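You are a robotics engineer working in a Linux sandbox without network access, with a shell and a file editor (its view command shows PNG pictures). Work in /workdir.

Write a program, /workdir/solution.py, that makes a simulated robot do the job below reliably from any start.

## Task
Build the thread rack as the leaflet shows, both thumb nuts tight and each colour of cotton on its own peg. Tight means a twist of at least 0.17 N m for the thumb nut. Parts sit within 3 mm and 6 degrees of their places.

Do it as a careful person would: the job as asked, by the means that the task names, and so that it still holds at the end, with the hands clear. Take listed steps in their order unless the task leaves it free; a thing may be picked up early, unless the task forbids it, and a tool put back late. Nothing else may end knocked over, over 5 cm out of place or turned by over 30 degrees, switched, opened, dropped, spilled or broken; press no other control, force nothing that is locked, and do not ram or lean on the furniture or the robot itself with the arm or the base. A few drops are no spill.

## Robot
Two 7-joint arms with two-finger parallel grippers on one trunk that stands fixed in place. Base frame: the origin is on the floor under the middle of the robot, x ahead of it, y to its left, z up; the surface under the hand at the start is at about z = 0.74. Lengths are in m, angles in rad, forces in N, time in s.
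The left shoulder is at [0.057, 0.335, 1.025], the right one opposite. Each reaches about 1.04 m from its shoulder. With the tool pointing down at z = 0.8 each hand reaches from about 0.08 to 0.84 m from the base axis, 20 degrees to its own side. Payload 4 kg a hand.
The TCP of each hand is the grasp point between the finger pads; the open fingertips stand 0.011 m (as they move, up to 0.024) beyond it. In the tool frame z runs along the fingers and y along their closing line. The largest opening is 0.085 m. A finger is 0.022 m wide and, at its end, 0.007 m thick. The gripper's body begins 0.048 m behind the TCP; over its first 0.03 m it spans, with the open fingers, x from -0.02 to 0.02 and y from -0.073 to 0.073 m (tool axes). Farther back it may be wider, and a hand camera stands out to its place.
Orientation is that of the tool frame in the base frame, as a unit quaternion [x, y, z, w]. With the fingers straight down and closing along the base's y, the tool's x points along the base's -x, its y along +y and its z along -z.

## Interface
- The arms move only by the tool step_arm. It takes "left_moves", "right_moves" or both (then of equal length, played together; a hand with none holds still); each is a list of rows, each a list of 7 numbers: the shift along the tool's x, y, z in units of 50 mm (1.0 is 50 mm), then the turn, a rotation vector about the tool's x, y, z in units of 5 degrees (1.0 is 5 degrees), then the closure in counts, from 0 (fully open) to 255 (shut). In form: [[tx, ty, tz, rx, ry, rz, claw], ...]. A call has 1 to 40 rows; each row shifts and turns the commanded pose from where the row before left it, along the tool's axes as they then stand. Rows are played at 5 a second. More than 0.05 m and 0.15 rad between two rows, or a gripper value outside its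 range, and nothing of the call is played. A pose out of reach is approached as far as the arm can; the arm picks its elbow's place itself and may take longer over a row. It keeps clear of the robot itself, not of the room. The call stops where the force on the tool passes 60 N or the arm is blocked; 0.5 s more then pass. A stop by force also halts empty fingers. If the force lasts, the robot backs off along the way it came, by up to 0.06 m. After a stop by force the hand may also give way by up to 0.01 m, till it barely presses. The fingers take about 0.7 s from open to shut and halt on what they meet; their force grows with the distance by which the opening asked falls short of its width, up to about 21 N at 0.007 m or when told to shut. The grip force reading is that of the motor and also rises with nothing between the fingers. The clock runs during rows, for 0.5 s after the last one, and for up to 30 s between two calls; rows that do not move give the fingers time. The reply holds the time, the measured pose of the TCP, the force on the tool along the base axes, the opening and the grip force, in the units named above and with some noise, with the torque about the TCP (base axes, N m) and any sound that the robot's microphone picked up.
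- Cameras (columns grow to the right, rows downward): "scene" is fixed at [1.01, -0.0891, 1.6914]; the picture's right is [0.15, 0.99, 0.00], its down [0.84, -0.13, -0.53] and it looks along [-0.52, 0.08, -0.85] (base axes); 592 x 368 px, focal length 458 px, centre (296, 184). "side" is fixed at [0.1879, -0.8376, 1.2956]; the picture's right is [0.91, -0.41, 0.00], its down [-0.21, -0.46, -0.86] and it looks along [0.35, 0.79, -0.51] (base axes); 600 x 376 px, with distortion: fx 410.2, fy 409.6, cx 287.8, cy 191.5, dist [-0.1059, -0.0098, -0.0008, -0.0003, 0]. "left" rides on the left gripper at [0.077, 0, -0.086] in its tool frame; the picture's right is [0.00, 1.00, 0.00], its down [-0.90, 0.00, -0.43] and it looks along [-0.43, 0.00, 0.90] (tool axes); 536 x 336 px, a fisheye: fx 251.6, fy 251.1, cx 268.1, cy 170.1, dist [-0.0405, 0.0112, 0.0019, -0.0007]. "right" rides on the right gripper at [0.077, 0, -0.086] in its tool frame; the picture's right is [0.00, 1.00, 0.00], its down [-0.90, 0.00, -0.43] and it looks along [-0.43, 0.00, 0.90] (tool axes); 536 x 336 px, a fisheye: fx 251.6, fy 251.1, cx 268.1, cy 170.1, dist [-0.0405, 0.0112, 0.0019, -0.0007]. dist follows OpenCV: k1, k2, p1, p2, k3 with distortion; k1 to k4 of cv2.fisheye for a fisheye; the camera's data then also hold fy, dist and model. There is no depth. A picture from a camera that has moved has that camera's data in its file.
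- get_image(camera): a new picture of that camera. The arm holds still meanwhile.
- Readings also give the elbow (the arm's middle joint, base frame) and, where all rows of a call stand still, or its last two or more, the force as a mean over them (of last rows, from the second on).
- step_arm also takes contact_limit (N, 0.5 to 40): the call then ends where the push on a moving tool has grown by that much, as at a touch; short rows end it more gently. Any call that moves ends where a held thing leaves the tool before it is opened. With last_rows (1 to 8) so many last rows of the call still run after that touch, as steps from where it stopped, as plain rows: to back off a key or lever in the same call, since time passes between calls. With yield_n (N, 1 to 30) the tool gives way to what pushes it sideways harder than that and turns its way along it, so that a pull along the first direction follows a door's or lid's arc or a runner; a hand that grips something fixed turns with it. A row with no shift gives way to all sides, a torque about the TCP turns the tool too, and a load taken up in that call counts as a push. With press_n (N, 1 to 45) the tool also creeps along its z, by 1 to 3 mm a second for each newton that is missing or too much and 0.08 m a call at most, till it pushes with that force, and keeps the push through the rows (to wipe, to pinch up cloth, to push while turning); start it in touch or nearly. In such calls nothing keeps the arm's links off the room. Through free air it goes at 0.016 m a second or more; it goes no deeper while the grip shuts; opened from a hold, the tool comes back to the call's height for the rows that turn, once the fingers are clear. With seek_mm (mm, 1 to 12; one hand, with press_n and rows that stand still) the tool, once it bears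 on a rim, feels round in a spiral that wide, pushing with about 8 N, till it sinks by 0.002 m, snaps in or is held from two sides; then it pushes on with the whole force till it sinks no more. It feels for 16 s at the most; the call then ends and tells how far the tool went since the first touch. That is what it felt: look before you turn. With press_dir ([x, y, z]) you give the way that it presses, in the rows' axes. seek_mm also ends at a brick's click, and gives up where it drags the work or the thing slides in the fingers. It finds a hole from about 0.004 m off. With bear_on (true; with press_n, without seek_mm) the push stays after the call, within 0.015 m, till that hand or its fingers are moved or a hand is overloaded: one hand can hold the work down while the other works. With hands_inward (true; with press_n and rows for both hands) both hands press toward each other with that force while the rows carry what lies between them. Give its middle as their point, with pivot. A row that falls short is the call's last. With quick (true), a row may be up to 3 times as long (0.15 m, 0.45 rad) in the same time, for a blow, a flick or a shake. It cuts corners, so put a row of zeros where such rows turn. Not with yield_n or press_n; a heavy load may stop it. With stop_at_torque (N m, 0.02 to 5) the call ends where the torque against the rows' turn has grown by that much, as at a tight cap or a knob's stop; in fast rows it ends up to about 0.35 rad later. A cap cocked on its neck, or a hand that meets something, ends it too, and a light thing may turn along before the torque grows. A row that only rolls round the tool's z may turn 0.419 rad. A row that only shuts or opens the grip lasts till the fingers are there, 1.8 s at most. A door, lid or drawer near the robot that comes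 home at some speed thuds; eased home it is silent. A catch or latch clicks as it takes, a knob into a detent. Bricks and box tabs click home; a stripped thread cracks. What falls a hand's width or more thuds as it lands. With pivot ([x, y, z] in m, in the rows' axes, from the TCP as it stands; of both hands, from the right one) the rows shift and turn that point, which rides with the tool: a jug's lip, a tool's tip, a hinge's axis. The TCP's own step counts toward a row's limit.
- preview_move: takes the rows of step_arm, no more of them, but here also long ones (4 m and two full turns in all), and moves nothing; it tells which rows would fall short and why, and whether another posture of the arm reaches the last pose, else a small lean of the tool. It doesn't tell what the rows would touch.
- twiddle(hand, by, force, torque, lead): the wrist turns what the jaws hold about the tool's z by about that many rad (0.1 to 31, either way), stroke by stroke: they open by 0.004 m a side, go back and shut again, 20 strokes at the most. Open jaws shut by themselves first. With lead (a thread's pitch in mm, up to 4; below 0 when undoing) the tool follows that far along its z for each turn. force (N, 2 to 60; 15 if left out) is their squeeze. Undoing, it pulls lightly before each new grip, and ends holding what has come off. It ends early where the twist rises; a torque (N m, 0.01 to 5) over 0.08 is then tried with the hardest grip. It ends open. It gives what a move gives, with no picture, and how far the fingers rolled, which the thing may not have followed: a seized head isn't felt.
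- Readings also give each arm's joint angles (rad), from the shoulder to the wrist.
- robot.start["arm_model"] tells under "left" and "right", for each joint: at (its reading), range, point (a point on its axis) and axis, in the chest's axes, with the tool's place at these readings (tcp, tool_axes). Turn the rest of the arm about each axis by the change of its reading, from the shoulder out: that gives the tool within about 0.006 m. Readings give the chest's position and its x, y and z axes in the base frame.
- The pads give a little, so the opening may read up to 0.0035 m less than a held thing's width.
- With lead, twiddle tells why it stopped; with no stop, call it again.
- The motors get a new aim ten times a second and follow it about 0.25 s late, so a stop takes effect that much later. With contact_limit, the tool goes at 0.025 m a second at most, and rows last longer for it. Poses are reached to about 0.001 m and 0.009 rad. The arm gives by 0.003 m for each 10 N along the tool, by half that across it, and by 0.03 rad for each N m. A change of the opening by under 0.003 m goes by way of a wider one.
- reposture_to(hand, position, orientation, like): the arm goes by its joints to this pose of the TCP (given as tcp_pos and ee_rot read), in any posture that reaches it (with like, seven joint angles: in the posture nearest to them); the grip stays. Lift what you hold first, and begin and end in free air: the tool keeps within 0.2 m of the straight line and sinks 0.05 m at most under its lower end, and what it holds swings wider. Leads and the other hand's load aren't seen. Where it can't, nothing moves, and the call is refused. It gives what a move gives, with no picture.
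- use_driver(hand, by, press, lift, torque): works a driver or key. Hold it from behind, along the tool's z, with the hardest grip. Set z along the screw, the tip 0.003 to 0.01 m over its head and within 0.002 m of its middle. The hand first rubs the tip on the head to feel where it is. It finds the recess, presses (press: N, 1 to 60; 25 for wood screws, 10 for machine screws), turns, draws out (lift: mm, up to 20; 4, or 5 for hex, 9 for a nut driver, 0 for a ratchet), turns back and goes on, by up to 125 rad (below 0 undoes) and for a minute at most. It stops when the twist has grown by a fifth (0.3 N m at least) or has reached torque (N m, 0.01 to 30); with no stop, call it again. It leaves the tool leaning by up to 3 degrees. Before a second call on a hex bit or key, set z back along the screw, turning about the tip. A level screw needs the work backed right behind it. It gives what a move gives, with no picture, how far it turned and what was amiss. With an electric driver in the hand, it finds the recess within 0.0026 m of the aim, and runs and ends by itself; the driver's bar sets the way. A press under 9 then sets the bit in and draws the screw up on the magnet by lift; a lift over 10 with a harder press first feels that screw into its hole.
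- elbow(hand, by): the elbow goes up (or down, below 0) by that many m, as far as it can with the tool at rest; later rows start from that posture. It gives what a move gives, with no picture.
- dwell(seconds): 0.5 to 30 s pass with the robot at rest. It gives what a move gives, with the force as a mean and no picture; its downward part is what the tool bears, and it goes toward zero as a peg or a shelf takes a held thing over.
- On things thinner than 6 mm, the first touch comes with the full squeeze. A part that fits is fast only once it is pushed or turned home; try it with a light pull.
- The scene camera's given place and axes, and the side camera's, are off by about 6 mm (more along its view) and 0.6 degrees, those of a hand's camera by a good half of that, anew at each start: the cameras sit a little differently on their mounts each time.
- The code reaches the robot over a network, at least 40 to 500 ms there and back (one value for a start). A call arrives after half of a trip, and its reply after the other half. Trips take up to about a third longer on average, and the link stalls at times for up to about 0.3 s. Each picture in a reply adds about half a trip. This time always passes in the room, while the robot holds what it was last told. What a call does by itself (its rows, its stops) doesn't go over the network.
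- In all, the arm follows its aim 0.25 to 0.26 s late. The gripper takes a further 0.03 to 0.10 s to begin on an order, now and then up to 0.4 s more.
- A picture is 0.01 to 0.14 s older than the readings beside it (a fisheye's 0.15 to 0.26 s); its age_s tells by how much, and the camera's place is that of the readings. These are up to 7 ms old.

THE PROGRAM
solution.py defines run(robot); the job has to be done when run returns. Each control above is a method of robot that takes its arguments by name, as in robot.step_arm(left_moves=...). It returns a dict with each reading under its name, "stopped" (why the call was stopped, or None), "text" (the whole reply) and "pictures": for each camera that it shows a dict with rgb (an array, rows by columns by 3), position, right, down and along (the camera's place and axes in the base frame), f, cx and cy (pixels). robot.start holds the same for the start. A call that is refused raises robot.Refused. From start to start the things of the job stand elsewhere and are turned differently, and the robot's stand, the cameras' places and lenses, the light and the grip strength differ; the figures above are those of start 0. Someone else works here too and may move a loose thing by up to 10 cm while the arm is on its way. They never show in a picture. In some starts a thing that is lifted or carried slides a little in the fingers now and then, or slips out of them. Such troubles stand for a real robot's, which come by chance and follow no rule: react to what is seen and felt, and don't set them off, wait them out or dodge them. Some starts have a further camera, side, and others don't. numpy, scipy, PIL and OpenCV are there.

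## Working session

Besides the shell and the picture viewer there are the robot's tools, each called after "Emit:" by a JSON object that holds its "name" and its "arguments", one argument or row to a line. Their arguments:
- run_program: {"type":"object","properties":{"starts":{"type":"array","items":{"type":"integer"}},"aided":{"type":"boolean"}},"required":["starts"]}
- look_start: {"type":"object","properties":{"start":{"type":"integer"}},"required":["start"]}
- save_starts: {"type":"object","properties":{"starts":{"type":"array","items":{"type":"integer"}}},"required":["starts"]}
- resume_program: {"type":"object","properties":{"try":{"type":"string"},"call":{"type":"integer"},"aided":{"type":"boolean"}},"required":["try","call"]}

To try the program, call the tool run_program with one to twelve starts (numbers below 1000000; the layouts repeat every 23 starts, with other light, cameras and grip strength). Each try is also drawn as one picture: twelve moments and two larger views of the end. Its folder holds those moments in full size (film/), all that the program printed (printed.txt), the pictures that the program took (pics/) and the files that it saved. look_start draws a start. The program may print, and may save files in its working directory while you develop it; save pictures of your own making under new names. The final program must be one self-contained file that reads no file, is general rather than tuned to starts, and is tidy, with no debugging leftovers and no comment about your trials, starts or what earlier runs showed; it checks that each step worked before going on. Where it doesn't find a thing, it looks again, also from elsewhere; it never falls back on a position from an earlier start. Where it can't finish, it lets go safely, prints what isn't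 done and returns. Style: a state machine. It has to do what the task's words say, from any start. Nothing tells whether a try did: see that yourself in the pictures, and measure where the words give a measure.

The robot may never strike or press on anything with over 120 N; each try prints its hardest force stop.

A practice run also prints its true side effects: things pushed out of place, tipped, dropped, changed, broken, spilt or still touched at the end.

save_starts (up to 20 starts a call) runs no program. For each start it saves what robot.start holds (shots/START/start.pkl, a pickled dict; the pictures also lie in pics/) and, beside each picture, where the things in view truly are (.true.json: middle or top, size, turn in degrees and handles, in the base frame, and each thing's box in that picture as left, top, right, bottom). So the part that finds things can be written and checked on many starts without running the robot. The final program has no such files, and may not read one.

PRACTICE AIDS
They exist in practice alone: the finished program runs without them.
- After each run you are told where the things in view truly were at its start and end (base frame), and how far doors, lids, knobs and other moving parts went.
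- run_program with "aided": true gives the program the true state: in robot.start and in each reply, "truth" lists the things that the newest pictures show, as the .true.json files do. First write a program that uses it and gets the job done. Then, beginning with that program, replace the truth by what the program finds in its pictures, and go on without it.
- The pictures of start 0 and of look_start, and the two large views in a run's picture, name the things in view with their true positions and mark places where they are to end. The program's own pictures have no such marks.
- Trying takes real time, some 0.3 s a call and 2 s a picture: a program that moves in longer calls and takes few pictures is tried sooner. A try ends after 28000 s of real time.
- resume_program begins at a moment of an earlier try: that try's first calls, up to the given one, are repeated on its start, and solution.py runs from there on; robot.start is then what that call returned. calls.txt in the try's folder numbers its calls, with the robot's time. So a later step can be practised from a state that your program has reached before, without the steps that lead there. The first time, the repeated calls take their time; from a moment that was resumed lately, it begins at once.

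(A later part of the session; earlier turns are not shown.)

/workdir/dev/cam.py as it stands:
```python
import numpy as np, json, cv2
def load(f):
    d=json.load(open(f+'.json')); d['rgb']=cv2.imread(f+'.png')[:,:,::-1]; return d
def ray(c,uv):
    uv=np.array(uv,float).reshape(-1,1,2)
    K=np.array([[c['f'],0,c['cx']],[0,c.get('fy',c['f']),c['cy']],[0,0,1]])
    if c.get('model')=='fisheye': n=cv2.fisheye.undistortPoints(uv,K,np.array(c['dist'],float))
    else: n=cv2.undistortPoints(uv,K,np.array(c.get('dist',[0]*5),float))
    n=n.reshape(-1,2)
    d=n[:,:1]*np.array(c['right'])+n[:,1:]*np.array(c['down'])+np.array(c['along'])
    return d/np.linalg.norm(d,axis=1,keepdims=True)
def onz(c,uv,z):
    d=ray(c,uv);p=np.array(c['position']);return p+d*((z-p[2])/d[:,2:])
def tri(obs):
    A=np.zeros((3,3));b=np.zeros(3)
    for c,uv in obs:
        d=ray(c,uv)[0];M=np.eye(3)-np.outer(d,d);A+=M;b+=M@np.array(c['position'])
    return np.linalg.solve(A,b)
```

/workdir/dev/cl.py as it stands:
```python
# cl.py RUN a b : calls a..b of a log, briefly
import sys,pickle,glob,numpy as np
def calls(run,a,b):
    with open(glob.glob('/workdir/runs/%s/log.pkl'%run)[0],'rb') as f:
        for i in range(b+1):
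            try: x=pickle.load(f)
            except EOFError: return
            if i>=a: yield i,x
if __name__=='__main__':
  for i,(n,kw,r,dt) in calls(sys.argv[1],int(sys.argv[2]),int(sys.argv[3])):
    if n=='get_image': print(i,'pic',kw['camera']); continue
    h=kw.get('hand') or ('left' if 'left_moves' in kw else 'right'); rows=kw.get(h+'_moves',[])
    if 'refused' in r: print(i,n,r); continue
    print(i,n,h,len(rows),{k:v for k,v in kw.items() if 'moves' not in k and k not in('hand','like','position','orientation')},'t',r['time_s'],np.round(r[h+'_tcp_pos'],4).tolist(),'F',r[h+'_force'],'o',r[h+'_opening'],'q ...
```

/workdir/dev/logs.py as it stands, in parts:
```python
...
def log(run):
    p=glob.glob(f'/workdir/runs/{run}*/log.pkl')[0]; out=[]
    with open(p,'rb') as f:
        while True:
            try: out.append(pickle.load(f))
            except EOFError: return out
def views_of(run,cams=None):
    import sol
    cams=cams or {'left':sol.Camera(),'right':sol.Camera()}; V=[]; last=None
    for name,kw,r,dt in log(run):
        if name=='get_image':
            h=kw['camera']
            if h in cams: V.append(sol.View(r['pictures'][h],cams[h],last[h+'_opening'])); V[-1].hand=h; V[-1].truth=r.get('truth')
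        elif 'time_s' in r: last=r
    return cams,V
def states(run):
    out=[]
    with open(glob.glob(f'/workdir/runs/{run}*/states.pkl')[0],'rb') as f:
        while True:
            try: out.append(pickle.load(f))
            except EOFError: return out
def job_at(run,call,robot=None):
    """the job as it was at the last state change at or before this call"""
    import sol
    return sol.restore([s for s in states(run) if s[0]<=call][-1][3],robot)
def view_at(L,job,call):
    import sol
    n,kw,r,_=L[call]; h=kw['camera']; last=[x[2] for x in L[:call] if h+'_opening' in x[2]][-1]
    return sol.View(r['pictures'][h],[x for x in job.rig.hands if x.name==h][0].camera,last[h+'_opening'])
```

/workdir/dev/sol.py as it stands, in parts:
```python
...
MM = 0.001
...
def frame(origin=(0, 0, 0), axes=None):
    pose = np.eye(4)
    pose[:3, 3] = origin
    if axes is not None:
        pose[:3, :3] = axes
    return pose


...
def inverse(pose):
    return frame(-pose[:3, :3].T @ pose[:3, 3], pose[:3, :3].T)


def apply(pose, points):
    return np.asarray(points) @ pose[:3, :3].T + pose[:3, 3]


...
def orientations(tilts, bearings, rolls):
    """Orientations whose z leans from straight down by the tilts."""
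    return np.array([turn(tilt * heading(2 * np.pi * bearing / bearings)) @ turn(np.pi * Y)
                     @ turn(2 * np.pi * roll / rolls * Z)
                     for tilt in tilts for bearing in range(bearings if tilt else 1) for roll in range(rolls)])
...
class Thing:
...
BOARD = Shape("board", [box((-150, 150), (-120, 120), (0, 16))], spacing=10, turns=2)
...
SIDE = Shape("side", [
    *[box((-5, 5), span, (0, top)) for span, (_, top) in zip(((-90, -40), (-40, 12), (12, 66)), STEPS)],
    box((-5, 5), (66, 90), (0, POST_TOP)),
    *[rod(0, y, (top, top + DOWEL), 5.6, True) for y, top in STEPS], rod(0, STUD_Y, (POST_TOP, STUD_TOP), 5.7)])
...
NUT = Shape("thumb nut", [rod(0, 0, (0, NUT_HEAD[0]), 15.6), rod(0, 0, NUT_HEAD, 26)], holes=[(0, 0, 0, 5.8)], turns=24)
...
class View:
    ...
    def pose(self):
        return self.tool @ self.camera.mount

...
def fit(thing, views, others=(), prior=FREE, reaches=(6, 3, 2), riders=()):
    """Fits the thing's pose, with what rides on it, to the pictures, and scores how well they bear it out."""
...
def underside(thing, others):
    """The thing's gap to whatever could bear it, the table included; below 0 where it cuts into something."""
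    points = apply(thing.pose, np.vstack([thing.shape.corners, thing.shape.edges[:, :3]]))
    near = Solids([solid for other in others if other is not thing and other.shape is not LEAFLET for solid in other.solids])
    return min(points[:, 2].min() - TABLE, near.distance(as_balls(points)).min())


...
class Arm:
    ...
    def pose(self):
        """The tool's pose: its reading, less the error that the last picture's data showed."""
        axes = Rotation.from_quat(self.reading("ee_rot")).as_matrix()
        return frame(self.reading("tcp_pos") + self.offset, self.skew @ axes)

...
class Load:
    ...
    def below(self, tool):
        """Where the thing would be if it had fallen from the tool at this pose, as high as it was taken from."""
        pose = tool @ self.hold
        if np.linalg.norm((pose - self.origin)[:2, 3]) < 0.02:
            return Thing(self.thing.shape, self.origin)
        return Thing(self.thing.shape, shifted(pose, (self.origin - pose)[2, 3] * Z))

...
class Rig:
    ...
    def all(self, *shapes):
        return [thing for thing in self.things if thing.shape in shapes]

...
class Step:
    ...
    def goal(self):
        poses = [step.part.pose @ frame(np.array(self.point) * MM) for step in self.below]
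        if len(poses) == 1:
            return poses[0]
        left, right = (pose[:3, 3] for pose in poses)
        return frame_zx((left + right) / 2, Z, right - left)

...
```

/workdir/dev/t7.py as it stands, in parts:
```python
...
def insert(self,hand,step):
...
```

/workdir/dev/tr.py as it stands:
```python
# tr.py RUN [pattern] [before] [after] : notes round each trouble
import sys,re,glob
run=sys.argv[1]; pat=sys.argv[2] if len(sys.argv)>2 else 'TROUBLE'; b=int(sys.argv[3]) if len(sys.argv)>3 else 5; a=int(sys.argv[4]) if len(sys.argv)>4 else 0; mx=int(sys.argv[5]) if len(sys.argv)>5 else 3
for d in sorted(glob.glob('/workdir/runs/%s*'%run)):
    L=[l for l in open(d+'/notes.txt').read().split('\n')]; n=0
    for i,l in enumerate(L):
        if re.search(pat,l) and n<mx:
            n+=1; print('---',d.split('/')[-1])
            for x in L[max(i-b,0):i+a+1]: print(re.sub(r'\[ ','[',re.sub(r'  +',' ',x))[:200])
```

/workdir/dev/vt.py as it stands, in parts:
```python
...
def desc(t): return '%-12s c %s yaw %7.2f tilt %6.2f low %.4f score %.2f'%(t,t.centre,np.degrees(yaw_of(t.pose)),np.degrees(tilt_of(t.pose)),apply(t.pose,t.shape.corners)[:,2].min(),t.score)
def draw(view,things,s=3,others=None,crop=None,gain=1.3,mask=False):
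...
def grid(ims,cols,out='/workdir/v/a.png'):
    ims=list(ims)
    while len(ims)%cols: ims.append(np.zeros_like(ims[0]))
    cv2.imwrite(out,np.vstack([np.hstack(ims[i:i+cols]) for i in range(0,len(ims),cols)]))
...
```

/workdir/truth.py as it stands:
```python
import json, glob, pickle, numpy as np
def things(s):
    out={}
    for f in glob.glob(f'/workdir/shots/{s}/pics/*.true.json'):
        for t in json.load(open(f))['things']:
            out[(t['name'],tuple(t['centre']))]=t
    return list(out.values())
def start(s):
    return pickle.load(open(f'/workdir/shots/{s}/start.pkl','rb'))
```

```bash
cd /workdir && cat src/33_colours.py | sed -n 1,69p; cat > /tmp/a.py <<'E'
import sys; sys.path.insert(0,'/workdir/dev')
from vt import *
from logs import *
import pickle
L=log('019_start23'); job=job_at('019_start23',638)
nut=[t for t in job.rig.all(NUT) if not t.placed][0]
c=nut.centre
V={i:view_at(L,job,i) for i in (105,107,109,111,263,267,275,277,286,290,366,370,637,639,641,647,649,651,653,655,657,708,710,723,725,731,733,735,737)}
others=[t for t in job.rig.things if t is not nut]
pickle.dump(({i:(v.tool,v.rgb) for i,v in V.items()}),open('/tmp/x.pkl','wb'))
views=list(V.values())
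res=[]
for att in orientations(np.arange(6)*np.pi/5,8,1):
  for dz in (0,-4):
    t=Thing(NUT,frame(c+dz*MM*Z)@att@frame(-NUT.middle)); fit(t,views,others,reaches=(5,3,2,2)); res.append(t)
res.sort(key=lambda t:-t.score)
for t in res[:8]: print(desc(t),t.pose[:3,2],'under',underside(t,others)/MM)
b=job.rig.all(BOARD)[0]; print(apply(inverse(b.pose),res[0].centre)/MM, b.pose[:3,:3].T@res[0].pose[:3,2])
grid([draw(V[i],res[:1],s=4,crop=(c,38),others=others) for i in (105,109,263,267,286,366,637,641,649,733)],5)
E
python3 /tmp/a.py
```

```text
# ---------------------------------------------------------------- colours

# Brightness, red against green and blue against green, as logarithms and relative to the boards.
COTTONS = {
    "white": (0.33, 0.07, 0.0), "grey": (-0.15, 0.06, 0.03), "brown": (-0.68, 0.39, -0.24),
    "black": (-1.0, 0.1, 0.0), "green": (-0.6, -0.53, -0.66), "teal": (-0.32, -0.86, 0.05),
    "blue": (-0.52, -0.23, 0.6), "purple": (-0.46, 0.51, 0.68), "red": (-0.67, 1.1, 0.04),
    "orange": (-0.36, 0.68, -0.72), "yellow": (-0.22, 0.24, -1.22), "pink": (0.03, 0.56, 0.21)}
WOOD, BRASS = (-0.1, 0.23, -0.24), (-0.45, 0.3, -0.72)
AROUND = np.array([heading(angle) for angle in np.arange(16) * np.pi / 8])
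COTTON_SURFACE = np.vstack([np.c_[12.6 * MM * AROUND + height * MM * Z, AROUND] for height in (13, 20, 27)])
FLANGE_SURFACE = np.vstack([np.c_[8.5 * MM * AROUND + (20 + 20 * end) * MM * Z, np.tile(end * Z, (16, 1))]
                            for end in (-1, 1)])
NUT_SURFACE = np.vstack([np.c_[7 * MM * AROUND + NUT_HEAD[1] * MM * Z, np.tile(Z, (16, 1))],
                         np.c_[10.5 * MM * AROUND + NUT_HEAD[0] * MM * Z, np.tile(-Z, (16, 1))],
                         np.c_[13 * MM * AROUND + 12 * MM * Z, AROUND]])
BOARD_SURFACE = np.array([[x * MM, y * MM, BOARD_HEIGHT, *Z] for x in range(-140, 141, 20) for y in range(-110, 111, 20)])


def colours_of(thing, surface, view, others):
    """The colours (logarithms) of those surface points that face the camera, as if they all faced up."""
    points, normals = apply(thing.pose, surface[:, :3]), surface[:, 3:] @ thing.pose[:3, :3].T
    facing = np.sum(unit(view.pose[:3, 3] - points) * normals, axis=1) > 0.25
    facing[facing] = view.shows(points[facing], hiders_of(thing, others))
    if not facing.any():
        return np.zeros((0, 3))
    return np.log(view.sample(view.project(points[facing])[None])[0] + 8.0) + 0.55 * (1 - normals[facing, 2:])


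def balance(views, known):
    """Learns what colour each camera gives to the boards."""
    for camera in {view.camera for view in views}:
        camera.board = np.median(np.vstack([colours_of(board, BOARD_SURFACE, view, known) for board in known for view in views
                                            if board.shape is BOARD and view.camera is camera]), axis=0)


def tone(thing, surface, views, others):
    """The tone of a surface, or None where it is not seen."""
    colours = np.vstack([colours_of(thing, surface, view, others) - view.camera.board for view in views])
    if len(colours) < 6:
        return None
    red, green, blue = np.median(colours, axis=0)
    return np.array([(red + green + blue) / 3, red - green, blue - green])


def unlike(one, other):
    return np.linalg.norm((np.array(one) - other) / [0.3, 0.12, 0.12])


def looks_right(thing, views, others):
    """Whether the colours suit a reel or a nut; the larger parts are told by their edges alone."""
    if thing.shape is NUT:
        seen = tone(thing, NUT_SURFACE, views, others)
        return seen is not None and unlike(seen, BRASS) < 2.6
    if thing.shape is REEL:
        flange, cotton = (tone(thing, surface, views, others) for surface in (FLANGE_SURFACE, COTTON_SURFACE))
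        return (flange is None or unlike(flange, WOOD) < 3.5) and (flange is not None or cotton is not None) \
            and (cotton is None or min(unlike(cotton, colour) for colour in COTTONS.values()) < 3.5)
    return True


def name_colours(reels, names, views, others):
    """Gives each reel one of the names, so that they suit best as a whole."""
    tones = [tone(reel, COTTON_SURFACE, views_on(reel.centre, views, 14), others) for reel in reels]
    cost = [[9.0 if seen is None else unlike(seen, COTTONS[name]) ** 2 for name in names] for seen in tones]
    for reel, name in zip(*linear_sum_assignment(np.reshape(cost, (len(reels), len(names))))):
        reels[reel].colour = names[name]
thumb nut    c [0.4815 0.3875 0.7489] yaw   90.01 tilt   3.64 low 0.7397 score 0.37 [-0.0535  0.0341  0.998 ] under -0.2884286333798419
thumb nut    c [0.4815 0.3875 0.7489] yaw    0.11 tilt   3.64 low 0.7397 score 0.37 [-0.0535  0.0341  0.998 ] under -0.28842863338050806
thumb nut    c [0.4815 0.3875 0.7489] yaw -179.89 tilt   3.64 low 0.7397 score 0.37 [-0.0535  0.0341  0.998 ] under -0.2884286333781211
thumb nut    c [0.4815 0.3875 0.7489] yaw    0.11 tilt   3.64 low 0.7397 score 0.37 [-0.0535  0.0341  0.998 ] under -0.28842863337900926
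thumb nut    c [0.4815 0.3875 0.7489] yaw -179.89 tilt   3.64 low 0.7397 score 0.37 [-0.0535  0.0341  0.998 ] under -0.28842863337906477
thumb nut    c [0.4815 0.3875 0.7489] yaw  -89.99 tilt   3.64 low 0.7397 score 0.37 [-0.0535  0.0341  0.998 ] under -0.2884286333781766
thumb nut    c [0.4815 0.3875 0.7489] yaw   90.01 tilt   3.64 low 0.7397 score 0.37 [-0.0535  0.0341  0.998 ] under -0.2884286333792313
thumb nut    c [0.4815 0.3875 0.7489] yaw  -89.99 tilt   3.64 low 0.7397 score 0.37 [-0.0535  0.0341  0.998 ] under -0.2884286333787872
[-63.2087 132.7773   8.8694] [-0.0535  0.0341  0.998 ]
```

View /workdir/v/a.png

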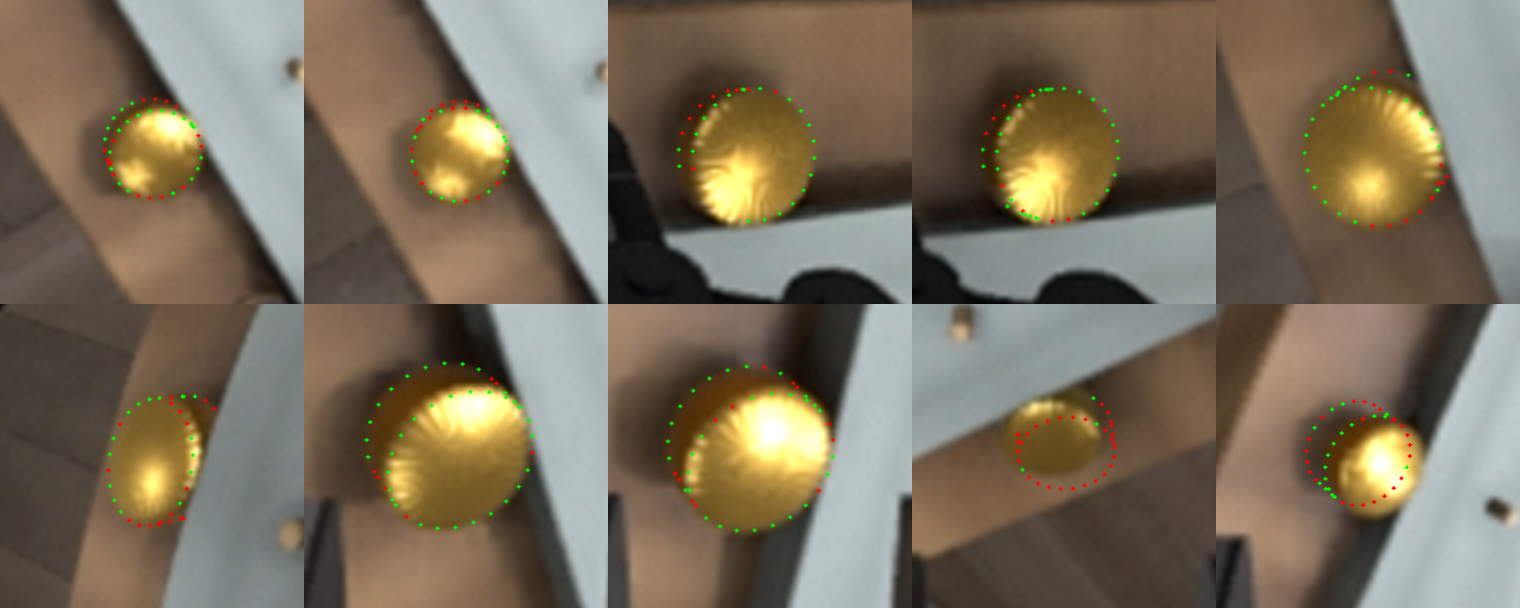

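```bash
cd /workdir; python3 dev/tr.py 019_start32 "plan right thumb nut [lr]" 0 110 1 | grep -v "refit\|==" | cut -c1-170 | head -64; python3 dev/tr.py 019_start41 "HOME blue" 3 0 4 | cut -c1-170 | grep -v "==\|locate"
```

```text
--- 019_start32
1129.8 c604 p212 plan right thumb nut left 5.61 pitch 30.01 grip [-5.8 -1.6 29.5] from [337.5 331.5 748.7] stop None
1136.0 c607 p213 confirm thumb nut 0.50 0.51 39 [0.5 -0.4 0. 0. 0. 0. ]
1138.9 c608 p213 down None [-0.1 -0.4 0.3 0.1 0. -0. ] [0.7 -0.5 0.8]
1140.2 c609 p213 shut 24.70 [0. 0.2 0.1]
1142.5 c611 p214 hold thumb nut firm 0.44 36 [-0.7 0.4 0.4 -0. -0. 0. ] loose 0.44 36 [-0.7 0.4 0.4 -0. -0. 0. ]
1149.1 c614 p215 hold thumb nut firm 0.45 36 [-0.5 0.1 0.3 -0. -0. 0. ] loose 0.45 36 [-0.5 0.1 0.3 -0. -0. 0. ]
1149.1 c614 p215 locate 0.62 537 [-0.4 0.2 -0. 0. -0. 0. ]
1151.4 c616 p216 hold thumb nut firm 0.47 36 [-0.6 0.1 0.4 -0.1 -0. 0. ] loose 0.47 36 [-0.6 0.1 0.4 -0.1 -0. 0. ]
1151.4 c616 p216 locate 0.64 1105 [0.2 0.3 -0. 0. 0. -0.1]
1156.6 c619 p217 hold thumb nut firm 0.35 36 [-0.5 0.1 0.3 -0.1 -0. 0. ] loose 0.35 36 [-0.5 0.1 0.3 -0.1 -0. 0. ]
1156.6 c619 p217 locate 0.67 1120 [0.1 0. -0. 0. 0. 0. ]
1156.6 c619 p217 PECK right thumb nut 0 [0. 0.] -> [-1. 0.5 11.4] stop [0.1 0.1 0.2]
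1161.5 c622 p218 hold thumb nut firm 0.34 36 [-0.6 0.2 0.4 -0. -0. 0. ] loose 0.34 36 [-0.6 0.2 0.4 -0. -0. 0. ]
1161.5 c622 p218 locate 0.67 1095 [0. -0.1 -0. 0. 0. 0. ]
1161.5 c622 p218 PECK right thumb nut 0 [0.2 -0.2] -> [-0.3 -0.6 11.5] stop [-0.9 0.6 1.1]
1166.0 c625 p219 hold thumb nut firm 0.37 36 [-0.6 0.2 0.3 -0. -0. 0. ] loose 0.37 36 [-0.6 0.2 0.3 -0. -0. 0. ]
1166.0 c625 p219 locate 0.66 1083 [-0. 0.2 -0. -0. 0. 0. ]
1166.0 c625 p219 PECK right thumb nut 0 [0.8 0.2] -> [0. 0.5 11.6] stop [-1.1 0. 0.6]
1170.6 c628 p220 hold thumb nut firm 0.38 36 [-0.6 0.1 0.3 -0. -0. 0. ] loose 0.38 36 [-0.6 0.1 0.3 -0. -0. 0. ]
1170.6 c628 p220 locate 0.67 1078 [0. 0. -0. -0. 0. -0.]
1170.6 c628 p220 PECK right thumb nut 0 [1. -0.2] -> [1.9 -0.1 11.5] stop [-0.5 0.9 0.4]
1175.1 c631 p221 hold thumb nut firm 0.35 36 [-0.5 0.2 0.3 -0. -0. 0. ] loose 0.35 36 [-0.5 0.2 0.3 -0. -0. 0. ]
1175.1 c631 p221 locate 0.67 1087 [0.1 -0.1 -0. -0. 0. -0. ]
1175.1 c631 p221 PECK right thumb nut 0 [0.8 -0.8] -> [-0.2 -1.8 11.5] stop [0. 0.2 1.3]
1180.0 c634 p222 hold thumb nut firm 0.35 36 [-0.5 0.2 0.3 -0. -0. 0. ] loose 0.35 36 [-0.5 0.2 0.3 -0. -0. 0. ]
1180.0 c634 p222 locate 0.67 1083 [0. 0.2 -0. 0. 0. 0. ]
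1180.0 c634 p222 PECK right thumb nut 0 [0.8 -0.2] -> [0.7 -0.1 11.4] stop [0. -0.3 1.5]
1184.8 c637 p223 hold thumb nut firm 0.35 36 [-0.5 0.1 0.3 -0. -0. 0. ] loose 0.35 36 [-0.5 0.1 0.3 -0. -0. 0. ]
1184.8 c637 p223 locate 0.67 1088 [0.1 -0. -0. 0. 0. 0. ]
1184.8 c637 p223 PECK right thumb nut 0 [0.5 1.5] -> [1.4 1.9 11.7] stop [0.6 -0.4 0.3]
1189.5 c640 p224 hold thumb nut firm 0.33 36 [-0.5 0.2 0.3 -0. -0. 0. ] loose 0.33 36 [-0.5 0.2 0.3 -0. -0. 0. ]
1189.5 c640 p224 locate 0.66 1110 [-0.1 -0.1 -0. -0. 0. 0. ]
1189.5 c640 p224 PECK right thumb nut 0 [-0.2 1.5] -> [-0.5 1.4 11.6] stop [0.1 -0.7 1.5]
1194.1 c643 p225 hold thumb nut firm 0.36 36 [-0.6 0.2 0.3 -0.1 -0. 0. ] loose 0.36 36 [-0.6 0.2 0.3 -0.1 -0. 0. ]
1194.1 c643 p225 locate 0.67 1112 [-0.3 -0. -0. -0. 0. 0.1]
1194.1 c643 p225 PECK right thumb nut 0 [-1.5 -0.8] -> [-1.9 -0.8 11.5] stop [-0.7 -1. 0.4]
1198.8 c646 p226 hold thumb nut firm 0.37 36 [-0.7 0.2 0.4 -0. -0. 0. ] loose 0.37 36 [-0.7 0.2 0.4 -0. -0. 0. ]
1198.8 c646 p226 locate 0.66 1091 [0.1 -0. -0. -0. 0. -0. ]
1198.8 c646 p226 PECK right thumb nut 0 [1. -1.2] -> [1.6 -1.2 11.6] stop [0.4 -0.4 0.9]
1203.6 c649 p227 hold thumb nut firm 0.35 36 [-0.5 0.2 0.3 -0. -0. 0. ] loose 0.35 36 [-0.5 0.2 0.3 -0. -0. 0. ]
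1203.6 c649 p227 locate 0.67 1084 [0.1 -0.1 -0. -0. 0. 0. ]
1203.6 c649 p227 PECK right thumb nut 0 [0.8 1. ] -> [0.5 1.3 11.6] stop [0.9 -0.1 0.9]
1208.4 c652 p228 hold thumb nut firm 0.33 36 [-0.5 0.2 0.3 -0. -0. 0. ] loose 0.33 36 [-0.5 0.2 0.3 -0. -0. 0. ]
1208.4 c652 p228 locate 0.67 1116 [-0.2 -0. -0. -0. 0. 0. ]
1208.4 c652 p228 PECK right thumb nut 0 [-2. 0.8] -> [-1.9 -0. 11.6] stop [-0.2 -0.6 1.2]
1208.4 c652 p228 TROUBLE the right thumb nut did not go into its place
1216.5 c655 p229 hold thumb nut firm 0.50 36 [-0.5 0. 0.3 -0. -0. 0. ] loose 0.50 36 [-0.5 0. 0.3 -0. -0. 0. ]
1220.9 c656 p229 lower stopped in row 17 (left hand): [0.2 0.2 0.2 0. 0.2 0.1] [-0.4 -0.1 1.1] [1. 2. 2.]
1224.0 c659 p230 confirm thumb nut 0.40 0.40 50 [0.3 0.7 -0. 0. 0. 0. ]
1224.0 c659 p230 plan right thumb nut left 4.78 pitch 45.00 grip [-9. -5.2 27.3] from [758.5 147.9 748.6] stop None
1237.4 c662 p231 confirm thumb nut 0.02 0.02 33 [0. -0.1 0. 0. 0. 0. ]
1237.4 c662 p231 TROUBLE the thumb nut is not where it was
1258.5 c678 p238 found thumb nut 1 [(0.54, [816, 115, 748], 0)]
1258.5 c678 p238 plan right thumb nut left 4.58 pitch 30.00 grip [-3. 5.2 29.5] from [817. 115.8 748.7] stop None
1267.3 c681 p239 confirm thumb nut 0.45 0.45 31 [0.4 1. -0. 0. -0. 0. ]
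1270.2 c682 p239 down None [0.1 0.8 -0.6 -0. 0.2 0.2] [0.1 -0.3 0.9]
1271.3 c683 p239 shut 24.40 [0.2 0. 0.1]
1273.6 c685 p240 hold thumb nut firm 0.41 21 [0. 0.3 0. -0. 0. -0. ] loose 0.41 21 [0. 0.3 0. -0. 0. -0. ]
1278.7 c688 p241 hold thumb nut firm 0.36 21 [0.1 0. 0. -0. 0. -0. ] loose 0.36 21 [0.1 0. 0. -0. 0. -0. ]
1278.7 c688 p241 locate 0.56 274 [0.1 -0.4 -0. 0. -0. 0.1]
1281.0 c690 p242 hold thumb nut firm 0.38 21 [0.1 0. 0.1 -0. 0. 0. ] loose 0.38 21 [0.1 0. 0.1 -0. 0. 0. ]
1281.0 c690 p242 locate 0.56 502 [-0. -0.2 0. -0. -0. 0. ]
1285.8 c693 p243 hold thumb nut firm 0.37 21 [0.1 0. 0.1 -0. 0. -0. ] loose 0.37 21 [0.1 0. 0.1 -0. 0. -0. ]
--- 019_start41
 635.8 c381 p145 hold blue reel firm 0.00 0 [0. 0. 0. 0. 0. 0.] SLID 0.30 7 [-1.1 -0. -4.3 -0. 0. 0. ]
 635.8 c381 p145 refit middle rail 0.56 243 [-0. -0.1 0.2 -0.1 -0.1 -0. ] off [-0.4 1.5 1.2 -0.5 -2.5 1.3]
 635.8 c381 p145 HOME blue reel [-1.7 2.1 3. ] [-0.5 0. -0.3]
--- 019_start41
 638.2 c383 p146 hold blue reel firm 0.29 8 [-0. -0. 0. -0. 0. 0.] loose 0.00 0 [1.1 -0. 3.9 0. 0. 0. ]
 638.2 c383 p146 refit middle rail 0.59 144 [-0.2 -0. 0. 0.1 0. 0.3] off [-0.7 1. 1.2 -0.7 -2. 1.3]
 638.2 c383 p146 HOME blue reel [-1.5 2. 3. ] [0.2 0.1 1.4]
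--- 019_start41
 640.6 c385 p147 hold blue reel firm 0.28 8 [0. 0. -0. -0. 0. 0.] loose 0.00 0 [1.1 -0. 3.9 0. 0. 0. ]
 640.6 c385 p147 refit middle rail 0.60 144 [-0.1 -0.1 0. -0.1 -0. 0.2] off [-0.7 0.6 1.2 -0.7 -1.8 1.3]
 640.6 c385 p147 HOME blue reel [-1.5 2. 3. ] [-0.9 -0.4 0.3]
--- 019_start41
 643.0 c387 p148 hold blue reel firm 0.28 7 [0.9 0.1 -0.2 -0. 0. 0. ] loose 0.00 0 [1. 0. 3.9 0. 0. 0. ]
 643.0 c387 p148 refit middle rail 0.60 142 [-0. -0.1 0.1 -0.2 0.1 0.1] off [-0.8 0.4 1.4 -0.8 -1.7 1.3]
 643.0 c387 p148 HOME blue reel [-1.2 2.1 2.8] [0.9 0.3 0. ]
```

```bash
cd /workdir && awk '$2>="c604" && $2<="c720"' runs/019_start32/notes.txt | grep "refit\|PECK\|THREAD\|astray" | sed 's/  */ /g' | cut -c1-150 | sed -n '1,6p;22,50p'; cat > /tmp/a.py <<'E'
import sys; sys.path.insert(0,'/workdir/dev')
from vt import *
from logs import *
L=log('019_start32'); S=states('019_start32')
ims=[]
for j,calls in ((612,(614,616,619,652)),(686,(688,690,693,696))):
  job=job_at('019_start32',j); step=job.step; hand=job.move.hand
  for i in calls:
    if L[i][0]!='get_image': continue
    v=view_at(L,job,i)
    nut=Thing(NUT,v.tool@hand.load.hold)
    im=draw(v,[step.below[0].part,nut,job.rack.steps[-3].part],s=4,crop=(step.goal[:3,3]+0.012*Z,50),others=job.rig.things); cv2.putText(im,str(i),(5,20),0,0.7,(0,0,255),2); ims.append(im)
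grid(ims,4)
E
python3 /tmp/a.py
```

```text
1149.1 c614 p215 refit right side 0.35 28 [ 0.2 -0.1 0. 0. 0.5 -0. ] off [ 0.3 -0.5 -0.2 0.8 -0.5 -0.4]
1151.4 c616 p216 refit right side 0.37 47 [ 0.1 0. -0. -0. 0.1 0. ] off [ 0.4 -0.4 -0.2 0.9 -0.4 -0.4]
1156.6 c619 p217 refit right side 0.41 28 [ 0.1 0. -0. -0. 0.1 0. ] off [ 0.5 -0.4 -0.2 1. -0.4 -0.5]
1156.6 c619 p217 PECK right thumb nut 0 [0. 0.] -> [-1. 0.5 11.4] stop [0.1 0.1 0.2]
1161.5 c622 p218 refit right side 0.38 20 [ 0.1 0.1 -0. -0. 0.2 0. ] off [ 0.6 -0.3 -0.2 1.1 -0.3 -0.5]
1161.5 c622 p218 PECK right thumb nut 0 [ 0.2 -0.2] -> [-0.3 -0.6 11.5] stop [-0.9 0.6 1.1]
1198.8 c646 p226 PECK right thumb nut 0 [ 1. -1.2] -> [ 1.6 -1.2 11.6] stop [ 0.4 -0.4 0.9]
1203.6 c649 p227 refit right side 0.43 20 [ 0. -0.1 -0. 0. -0.1 0. ] off [ 1.1 -0.4 -0.3 1.2 -0.4 -0.5]
1203.6 c649 p227 PECK right thumb nut 0 [0.8 1. ] -> [ 0.5 1.3 11.6] stop [ 0.9 -0.1 0.9]
1208.4 c652 p228 refit right side 0.47 21 [ 0. -0. -0. 0. -0. 0.] off [ 1.1 -0.4 -0.3 1.2 -0.4 -0.5]
1208.4 c652 p228 PECK right thumb nut 0 [-2. 0.8] -> [-1.9 -0. 11.6] stop [-0.2 -0.6 1.2]
1278.7 c688 p241 refit right side 0.26 13 [-0.2 0.1 -0. -0. -0.2 -0. ] off [ 0.9 -0.3 -0.3 1.1 -0.3 -0.5]
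1281.0 c690 p242 refit right side 0.30 22 [-0.2 0.1 -0. -0. -0.2 -0.1] off [ 0.6 -0.2 -0.3 1. -0.2 -0.5]
1285.8 c693 p243 refit right side 0.29 16 [-0.6 0.1 0. -0. -0.6 -0.1] off [-0.1 -0.1 -0.3 0.5 -0.2 -0.4]
1285.8 c693 p243 PECK right thumb nut 0 [0. 0.] -> [ 2.4 0.6 11.7] stop [-0.4 -0.5 0.1]
1291.1 c696 p244 refit right side 0.31 16 [-0.3 0.1 0. -0. -0.4 -0. ] off [-0.5 -0.1 -0.3 0.3 -0.1 -0.4]
1291.1 c696 p244 PECK right thumb nut 0 [0. 0.] -> [ 1.2 -0.2 6.3] free [-1. 0.8 2.5]
1293.7 c697 p244 THREAD False 6.18 [ 0.3 -0.5 6.1]
1321.8 c713 p249 refit right side 0.31 11 [ 0.2 0. 0. -0. 0.3 -0. ] off [-0.3 -0.1 -0.3 0.5 -0.1 -0.4]
1324.1 c715 p250 refit right side 0.39 22 [ 0.1 0. -0. -0. 0.1 0. ] off [-0.2 -0. -0.3 0.6 -0. -0.4]
1329.5 c718 p251 refit right side 0.42 22 [ 0.1 0. 0. -0. 0.2 -0. ] off [-0.1 0. -0.3 0.7 0. -0.4]
1329.5 c718 p251 PECK right thumb nut 0 [0. 0.] -> [-0.3 -0.3 6.4] free [ 0. -0.1 2.3]
1331.9 c719 p251 THREAD True 6.39 [-1.5 0. 1.1]
```

View /workdir/v/a.png

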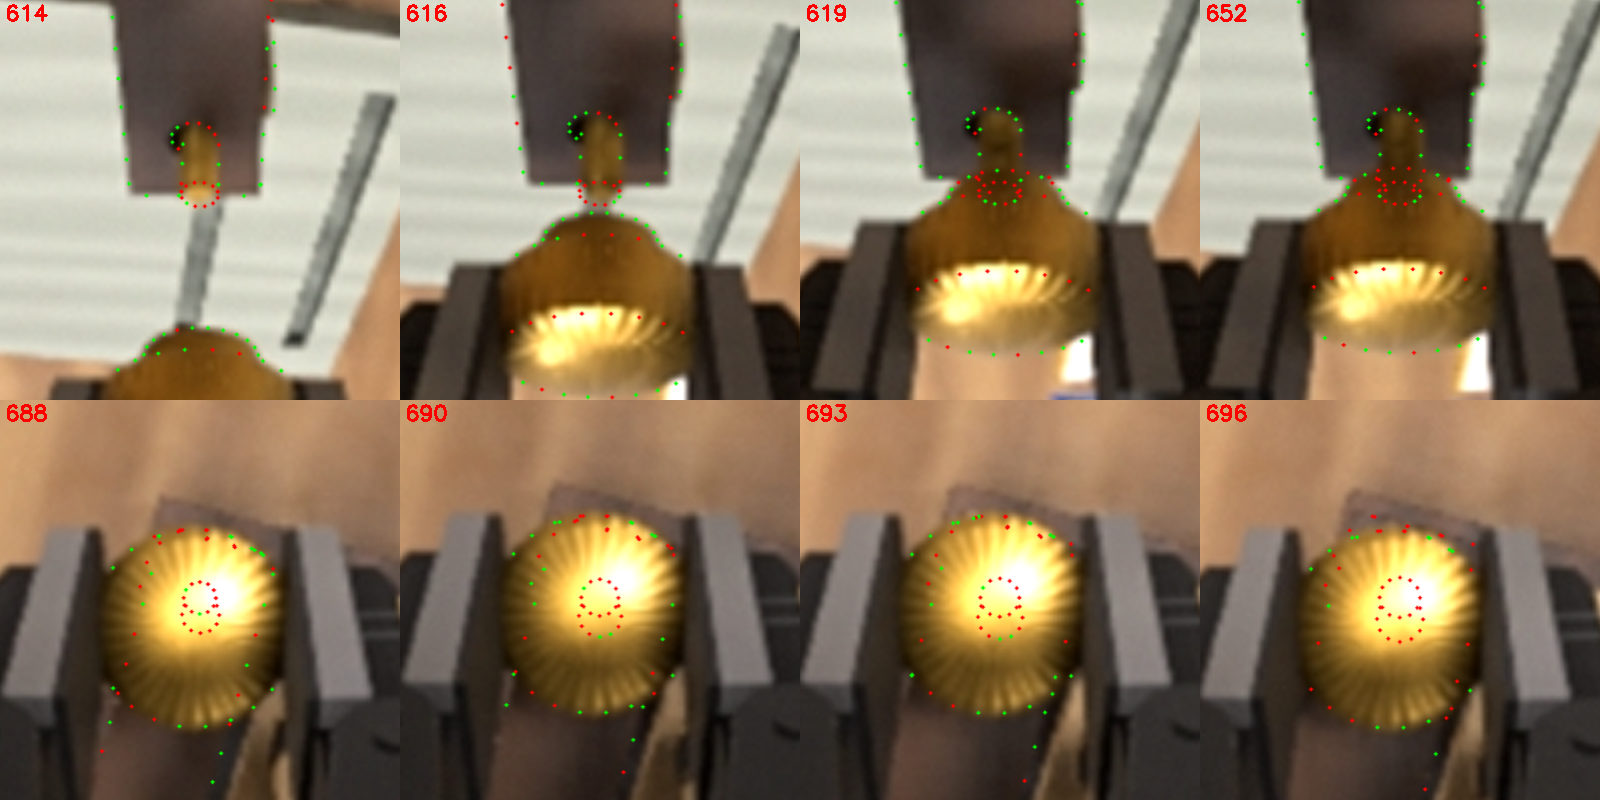

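```bash
cd /workdir; for s in 29 35 40 44 24 32; do echo "--- $s"; grep "turned 0.2\|PROOF\|stroke " runs/019_start$s/notes.txt | sed 's/stopped in row/row/; s/(\(left\|right\) hand).*rows. turn has grown[^[]* \([0-9][0-9]\.[0-9][0-9]\) /STOP \2 /; s/  */ /g; s/ (\(left\|right\) hand): the torque[a-zA-Z ,;:'"'"']*/ T /' | cut -c1-130 | awk 'NR<=14'; done
```

```text
--- 29
1056.7 c554 p204 stroke right 5.11 [285. 30.] pitch 0.00 [ 0. 0. 30.2]
1163.1 c577 p205 turned 0.27 row 9 T 24.50 [ 1.5 -0.1 -0.9] [ 0. -1. -7.] 27.11 None
1166.8 c579 p205 turned 0.27 row 3 T 24.20 [-0.2 -0.1 1.1] [ 1. 1. -4.] 1.62 None
1172.6 c583 p205 PROOF [21. 9. 13. 11.] 7.15 24.2
1178.3 c587 p205 PROOF [21. 13. 10. 5.] 13.07 24.9
1218.5 c609 p211 stroke right 5.12 [285. 30.] pitch 0.00 [ 0. 0. 30.2]
1325.1 c632 p212 turned 0.27 row 14 T 24.60 [0.4 1. 0.5] [ 0. 0. -7.] 48.89 None
1330.2 c634 p212 turned 0.27 row 8 T 24.10 [-0.9 0.6 1. ] [-3. -4. -3.] 18.91 None
1336.0 c638 p212 PROOF [24. 8. 7. 9.] 24.34 24.6
1341.8 c642 p212 PROOF [18. 8. 8. 7.] 29.89 24.6
1369.4 c658 p218 stroke right 5.14 [285. 30.] pitch 0.00 [ 0. 0. 30.2]
1420.0 c670 p219 stroke right 5.63 [240. 30.] pitch 0.00 [ 0. 0. 30.2]
1526.8 c694 p220 stroke right 6.37 [195. 15.] pitch 0.00 [ 0. 0. 30.2]
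1547.7 c702 p221 stroke right 7.29 [165. 15.] pitch 0.00 [ 0. 0. 30.2]
--- 35
 914.8 c583 p216 stroke right 5.11 [315. 45.] pitch 0.00 [ 0. 0. 30.2]
1006.4 c603 p217 turned 0.27 row 11 T 23.70 [-0.3 0.7 -1.4] [ 0. 0. -9.] 33.59 None
1009.7 c605 p217 turned 0.27 row 4 T 24.20 [-0.6 0.7 0.1] [ -3. -2. -16.] 4.06 None
1014.5 c609 p217 PROOF [29. 15. 12. 6.] 9.55 38.3
1019.0 c613 p217 PROOF [37. 23. 16. 15.] 14.93 37.9
1052.1 c634 p223 stroke right 5.12 [285. 30.] pitch 0.00 [ 0. 0. 30.2]
1150.4 c657 p224 turned 0.27 row 4 T 24.30 [-0.1 -0.1 -0.4] [ 0. -1. -14.] 10.02 None
1153.7 c659 p224 turned 0.27 row 4 T 24.70 [ 0.6 0. -0.3] [ -1. -6. -20.] 2.62 None
1158.2 c663 p224 PROOF [37. 18. 12. 13.] 7.42 37.9
1162.8 c667 p224 PROOF [41. 25. 20. 16.] 12.53 38.3
--- 40
1023.2 c579 p210 stroke right 5.10 [315. 60.] pitch 0.00 [ 0. 0. 30.2]
1111.5 c603 p211 turned 0.27 row 4 T 24.00 [ 0.2 0.3 -0.4] [ 1. 4. -16.] 7.59 None
1114.8 c605 p211 turned 0.27 row 5 T 24.10 [-0.9 0.2 0.3] [ 2. -3. -18.] 8.47 None
1119.4 c609 p211 PROOF [31. 20. 11. 9.] 13.28 34.9
1124.1 c613 p211 PROOF [40. 23. 14. 10.] 18.47 34.4
1167.7 c640 p220 stroke right 5.12 [285. 30.] pitch 0.00 [ 0. 0. 30.2]
1263.3 c663 p221 turned 0.27 row 7 T 23.90 [-0.2 -0.1 0.7] [ -1. 4. -13.] 18.21 None
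1266.3 c665 p221 turned 0.27 row 4 T 24.90 [ 0.6 1.4 -0.9] [ 4. -4. -15.] 3.36 None
1271.0 c669 p221 PROOF [ 7. 5. 8. -2.] 8.65 34.7
1275.7 c673 p221 PROOF [7. 8. 9. 5.] 14.16 34.9
1297.5 c689 p227 stroke right 5.58 [240. 30.] pitch 0.00 [ 0. 0. 30.2]
1315.4 c698 p228 turned 0.25 row 3 T 23.70 [-0.9 -0.1 0.6] [ -7. -5. -14.] 2.16 None
1318.5 c700 p228 turned 0.25 row 4 T 24.10 [-0.3 0.2 0.2] [ 1. 0. -13.] 2.26 None
1323.2 c704 p228 PROOF [31. 17. 10. 9.] 7.49 35.3
--- 44
 925.0 c544 p202 stroke right 5.07 [315. 45.] pitch 0.00 [ 0. 0. 30.2]
1015.9 c565 p203 turned 0.27 row 6 T 24.60 [-0.2 -0.3 -1.1] [ 0. -1. 3.] 17.02 None
1020.1 c567 p203 turned 0.27 row 7 T 24.10 [-0.2 0.4 0.3] [ -1. -3. -15.] 16.04 None
1025.0 c571 p203 PROOF [34. 18. 12. 8.] 21.19 30.7
1029.9 c575 p203 PROOF [20. 14. 11. 9.] 26.88 30.9
1078.9 c605 p213 stroke right 5.08 [285. 30.] pitch 0.00 [ 0. 0. 30.2]
1183.9 c628 p214 turned 0.27 row 7 T 24.40 [ 0.4 1. -0.1] [ 1. -3. -5.] 19.94 None
1188.3 c630 p214 turned 0.27 row 8 T 23.90 [1.8 0. 0.5] [ 2. -5. -14.] 20.92 None
1193.2 c634 p214 PROOF [30. 9. 11. 7.] 26.28 30.6
1198.1 c638 p214 PROOF [24. 18. 13. 11.] 31.93 31.1
--- 24
1037.5 c620 p226 stroke left 5.13 [285. 15.] pitch 0.00 [ 0. 0. 30.2]
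1142.3 c644 p227 turned 0.27 row 7 T 24.50 [-0.4 -0.7 0.5] [ 2. 0. -9.] 19.11 None
1146.6 c646 p227 turned 0.27 row 8 T 24.30 [-0.6 -0.1 0. ] [ 3. -1. 0.] 20.08 None
1151.0 c650 p227 PROOF [21. 13. 11. 9.] 25.53 21.7
1155.5 c654 p227 PROOF [15. 8. 13. 8.] 30.83 21.8
1199.1 c681 p235 stroke left 5.32 [300. 30.] pitch 0.00 [ 0. 0. 30.2]
1294.1 c702 p236 turned 0.27 row 6 T 24.20 [0. 0.2 0.3] [1. 0. 0.] 13.95 None
1297.9 c704 p236 turned 0.27 row 6 T 24.40 [-1. -0.3 -0.4] [ 1. 2. -4.] 13.54 None
1302.4 c708 p236 PROOF [16. 14. 8. 10.] 18.86 21.9
1306.9 c712 p236 PROOF [ 9. 11. 10. 7.] 24.38 22.0
1329.3 c728 p242 stroke left 5.84 [255. 45.] pitch 0.00 [ 0. 0. 30.2]
1465.9 c756 p243 turned 0.25 row 3 T 24.30 [0.3 0.3 0.2] [-6. 0. 2.] 0.88 None
1468.7 c758 p243 turned 0.25 row 3 T 24.40 [-0.2 -0.2 0.4] [-1. -4. 0.] 2.02 None
1473.1 c762 p243 PROOF [23. 17. 10. 4.] 7.36 21.6
--- 32
1013.5 c571 p211 stroke left 5.17 [300. 30.] pitch 0.00 [ 0. 0. 30.2]
1113.1 c592 p212 turned 0.27 row 7 T 24.10 [-0.6 -0.7 -0.2] [ 4. 3. -14.] 21.55 None
1116.7 c594 p212 turned 0.27 row 4 T 25.00 [-1.2 0.2 0.3] [ 0. 3. -11.] 2.48 None
1121.5 c598 p212 PROOF [34. 18. 17. 12.] 7.89 38.7
1126.2 c602 p212 PROOF [49. 30. 22. 15.] 13.23 38.6
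1335.0 c722 p252 stroke left 14.58 [210. 120.] pitch 30.00 [ 4.6 0. 26.9]
1515.9 c774 p253 turned 0.21 row 6 T 23.90 [-0.6 0.8 0.4] [ 4. -2. -18.] 15.35 None
1519.2 c776 p253 turned 0.21 row 3 T 25.00 [-1.3 1.1 1.9] [ -6. -6. -12.] 1.19 None
1524.0 c780 p253 PROOF [14. 7. 4. 7.] 6.52 38.7
1528.7 c784 p253 PROOF [3. 4. 6. 5.] 11.84 39.2
1547.5 c798 p259 stroke left 5.22 [300. 30.] pitch 0.00 [ 0. 0. 30.2]
1574.9 c807 p260 turned 0.25 None 0.00 [-0.8 0.3 4.2] [1. 2. 4.] 134.79 None
1578.5 c809 p260 stroke left 5.64 [255. 30.] pitch 0.00 [ 0. 0. 30.2]
1615.9 c820 p261 turned 0.23 None 0.00 [-0.8 -1.8 4.4] [-7. 4. 2.] 134.58 None
```

```bash
cd /workdir && python3 dev/tr.py 019_start40 "met something" 3 4 1 | cut -c1-190; python3 dev/cl.py 019_start40 107 112 -t | cut -c1-420; python3 dev/tr.py 019_start40 "not there" 2 1 2 | cut -c1-190; grep -c "not there" runs/019*/notes.txt; python3 dev/tr.py 019_start42 "no free way" 4 3 1 | cut -c1-190
```

```text
--- 019_start40
 173.7 c107 p50 == plan left side cpu 27
 173.7 c107 p50 plan left side right 2.62 pitch 0.25 grip [0. 78. 157.7] from [469.1 -707. 836.6] stop None
 173.7 c107 p50 == pick left side cpu 29
 205.4 c111 p50 TROUBLE the right hand met something on its way
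 205.4 c111 p50 == choose left side cpu 29
 205.4 c111 p50 == plan left side cpu 29
 205.4 c111 p50 plan left side right 2.38 pitch 15.25 grip [3.7 78. 148.8] from [469.1 -707. 836.6] stop None
 205.4 c111 p50 == pick left side cpu 29
107 pic left
108 step_arm left 26 {} t 199.3 [0.1397, 0.6791, 1.1486] F [-1.0, -0.3, 0.3] o 0.0852 q [-1.69, 0.13, -0.4, 1.4, 0.05, 1.62, -0.06]  |
109 step_arm right 9 {} t 201.9 [0.378, -0.7806, 0.9812] F [-0.2, -0.2, -0.2] o 0.0239 q [-0.77, 0.63, 0.35, 1.2, -0.22, 1.34, -0.65]  |
110 step_arm right 7 {} t 204.0 [0.448, -0.7847, 0.9496] F [0.5, -2.9, 8.8] o 0.0244 q [-0.7, 0.76, 0.36, 1.07, -0.26, 1.34, -0.83]  |
111 step_arm right 4 {} t 205.4 [0.4482, -0.7849, 0.9795] F [-0.3, 0.7, 0.0] o 0.0239 q [-0.7, 0.74, 0.37, 1.0, -0.25, 1.42, -0.84]  |
112 step_arm right 12 {} t 208.7 [0.4436, -0.7816, 0.9854] F [0.4, 0.8, -0.4] o 0.0333 q [-0.95, 0.58, -0.01, 1.29, -0.16, 1.08, 0.59]  |
--- 019_start40
 620.1 c373 p141 plan blue reel left 7.32 pitch 45.02 grip [0. 16.4 44.4] from [200.1 -18.8 753. ] stop None
 620.1 c373 p141 == pick blue reel cpu 51
 626.5 c374 p141 not there left [8. -39.7 53.9 -12.9 2.9 12.9] [1.3 0.8 -0.7 1.9 1.2 1.4 0.1]
 629.1 c376 p141 not there left [8.1 -39.7 53.9 -13.1 3. 13. ] [1.5 0.7 -0.4 1.9 1. 1.2 0.2]
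--- 019_start40
 620.1 c373 p141 == pick blue reel cpu 51
 626.5 c374 p141 not there left [8. -39.7 53.9 -12.9 2.9 12.9] [1.3 0.8 -0.7 1.9 1.2 1.4 0.1]
 629.1 c376 p141 not there left [8.1 -39.7 53.9 -13.1 3. 13. ] [1.5 0.7 -0.4 1.9 1. 1.2 0.2]
 629.1 c376 p141 afresh left [1.5 0.7 -0.4 1.9 1. 1.2 0.2]
runs/019_start23/notes.txt:0
runs/019_start24/notes.txt:3
runs/019_start29/notes.txt:1
runs/019_start31/notes.txt:0
runs/019_start32/notes.txt:0
runs/019_start35/notes.txt:0
runs/019_start39/notes.txt:0
runs/019_start40/notes.txt:5
runs/019_start41/notes.txt:0
runs/019_start42/notes.txt:2
runs/019_start44/notes.txt:0
runs/019_start45/notes.txt:0
--- 019_start42
1108.6 c623 p221 == choose left thumb nut cpu 90
1108.6 c623 p221 == plan right thumb nut cpu 90
1108.6 c623 p221 plan right thumb nut right 3.65 pitch 0.00 grip [0. 0. 27.2] from [609.9 -427.8 748.7] stop None
1108.6 c623 p221 == pick right thumb nut cpu 91
1108.6 c623 p221 TROUBLE there is no free way for the right hand
1108.6 c623 p221 == choose right thumb nut cpu 91
1108.6 c623 p221 == plan right thumb nut cpu 91
1108.6 c623 p221 plan right thumb nut right 4.30 pitch 15.00 grip [-4.1 -2.4 29.6] from [609.9 -427.8 748.7] stop None
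```

```bash
cd /workdir && python3 dev/cl.py 019_start40 112 118 -t | cut -c1-250; cat > /tmp/a.py <<'E'
import sys; sys.path.insert(0,'/workdir/dev')
from vt import *
from logs import *
L=log('019_start40'); job=job_at('019_start40',108)
S=job.rig.all(SIDE); print([desc(s) for s in S]); print([apply(s.pose,np.array([0,78,181])*MM) for s in S])
print(np.round(L[110][1]['right_moves'],2)); print(L[110][2]['right_torque'],L[110][2]['right_ee_rot'],L[110][2]['right_elbow']); print(job.move.grasp if job.move else None)
pics=[i for i,x in enumerate(L) if x[0]=='get_image' and 108<=i<=125]
grid([draw(view_at(L,job,i),S,s=1.5,others=job.rig.things) for i in pics[:2]],2)
E
python3 /tmp/a.py
```

```text
112 step_arm right 12 {} t 208.7 [0.4436, -0.7816, 0.9854] F [0.4, 0.8, -0.4] o 0.0333 q [-0.95, 0.58, -0.01, 1.29, -0.16, 1.08, 0.59]  |
113 step_arm right 3 {} t 210.0 [0.4435, -0.7807, 0.9595] F [0.4, 0.6, 0.2] o 0.0333 q [-0.99, 0.59, -0.05, 1.36, -0.16, 0.98, 0.74]  |
114 pic right
115 step_arm right 4 {} t 211.7 [0.4427, -0.7799, 0.936] F [-0.1, -0.1, 0.6] o 0.0333 q [-0.99, 0.61, -0.05, 1.41, -0.16, 0.92, 0.74]  |
116 step_arm right 10 {'contact_limit': 4} t 214.5 [0.4428, -0.7798, 0.8942] F [0.3, 0.5, 0.4] o 0.0333 q [-0.99, 0.66, -0.06, 1.47, -0.17, 0.81, 0.76]  |
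117 step_arm right 1 {} t 215.6 [0.4428, -0.78, 0.8945] F [1.1, 0.4, -0.6] o 0.0242 q [-0.99, 0.66, -0.06, 1.47, -0.17, 0.81, 0.76]  |
118 step_arm right 8 {} t 217.8 [0.4428, -0.781, 0.9351] F [-0.3, 0.5, -0.6] o 0.0242 q [-0.98, 0.61, -0.05, 1.41, -0.16, 0.91, 0.74]  |
['side         c [ 0.4691 -0.707   0.8366] yaw  163.67 tilt   0.25 low 0.7460 score 0.48', 'side         c [ 0.5239 -0.723   0.8364] yaw  163.69 tilt   0.19 low 0.7459 score 0.48']
[array([ 0.4468, -0.7817,  0.9271]), array([ 0.5018, -0.7978,  0.9269])]
[[ -0.06  -0.46   0.26   0.01   0.01   0.38 183.84]
 [ -0.03  -0.18   0.1    0.    -0.     0.14 183.84]
 [ -0.04  -0.18   0.1    0.    -0.     0.14 183.84]
 [ -0.04  -0.18   0.1    0.    -0.     0.14 183.84]
 [ -0.05  -0.18   0.1    0.    -0.     0.14 183.84]
 [ -0.05  -0.17   0.1    0.    -0.     0.14 183.84]
 [  0.     0.     0.     0.     0.     0.   183.84]]
[-0.04, -0.15, -0.02] [-0.6, 0.8, -0.009, 0.001] [0.2789, -0.5248, 1.3269]
[[-0.2812 -0.9596  0.004   0.4469]
 [-0.9596  0.2812 -0.0018 -0.7817]
 [ 0.0006 -0.0043 -1.      0.9039]
 [ 0.      0.      0.      1.    ]]
```

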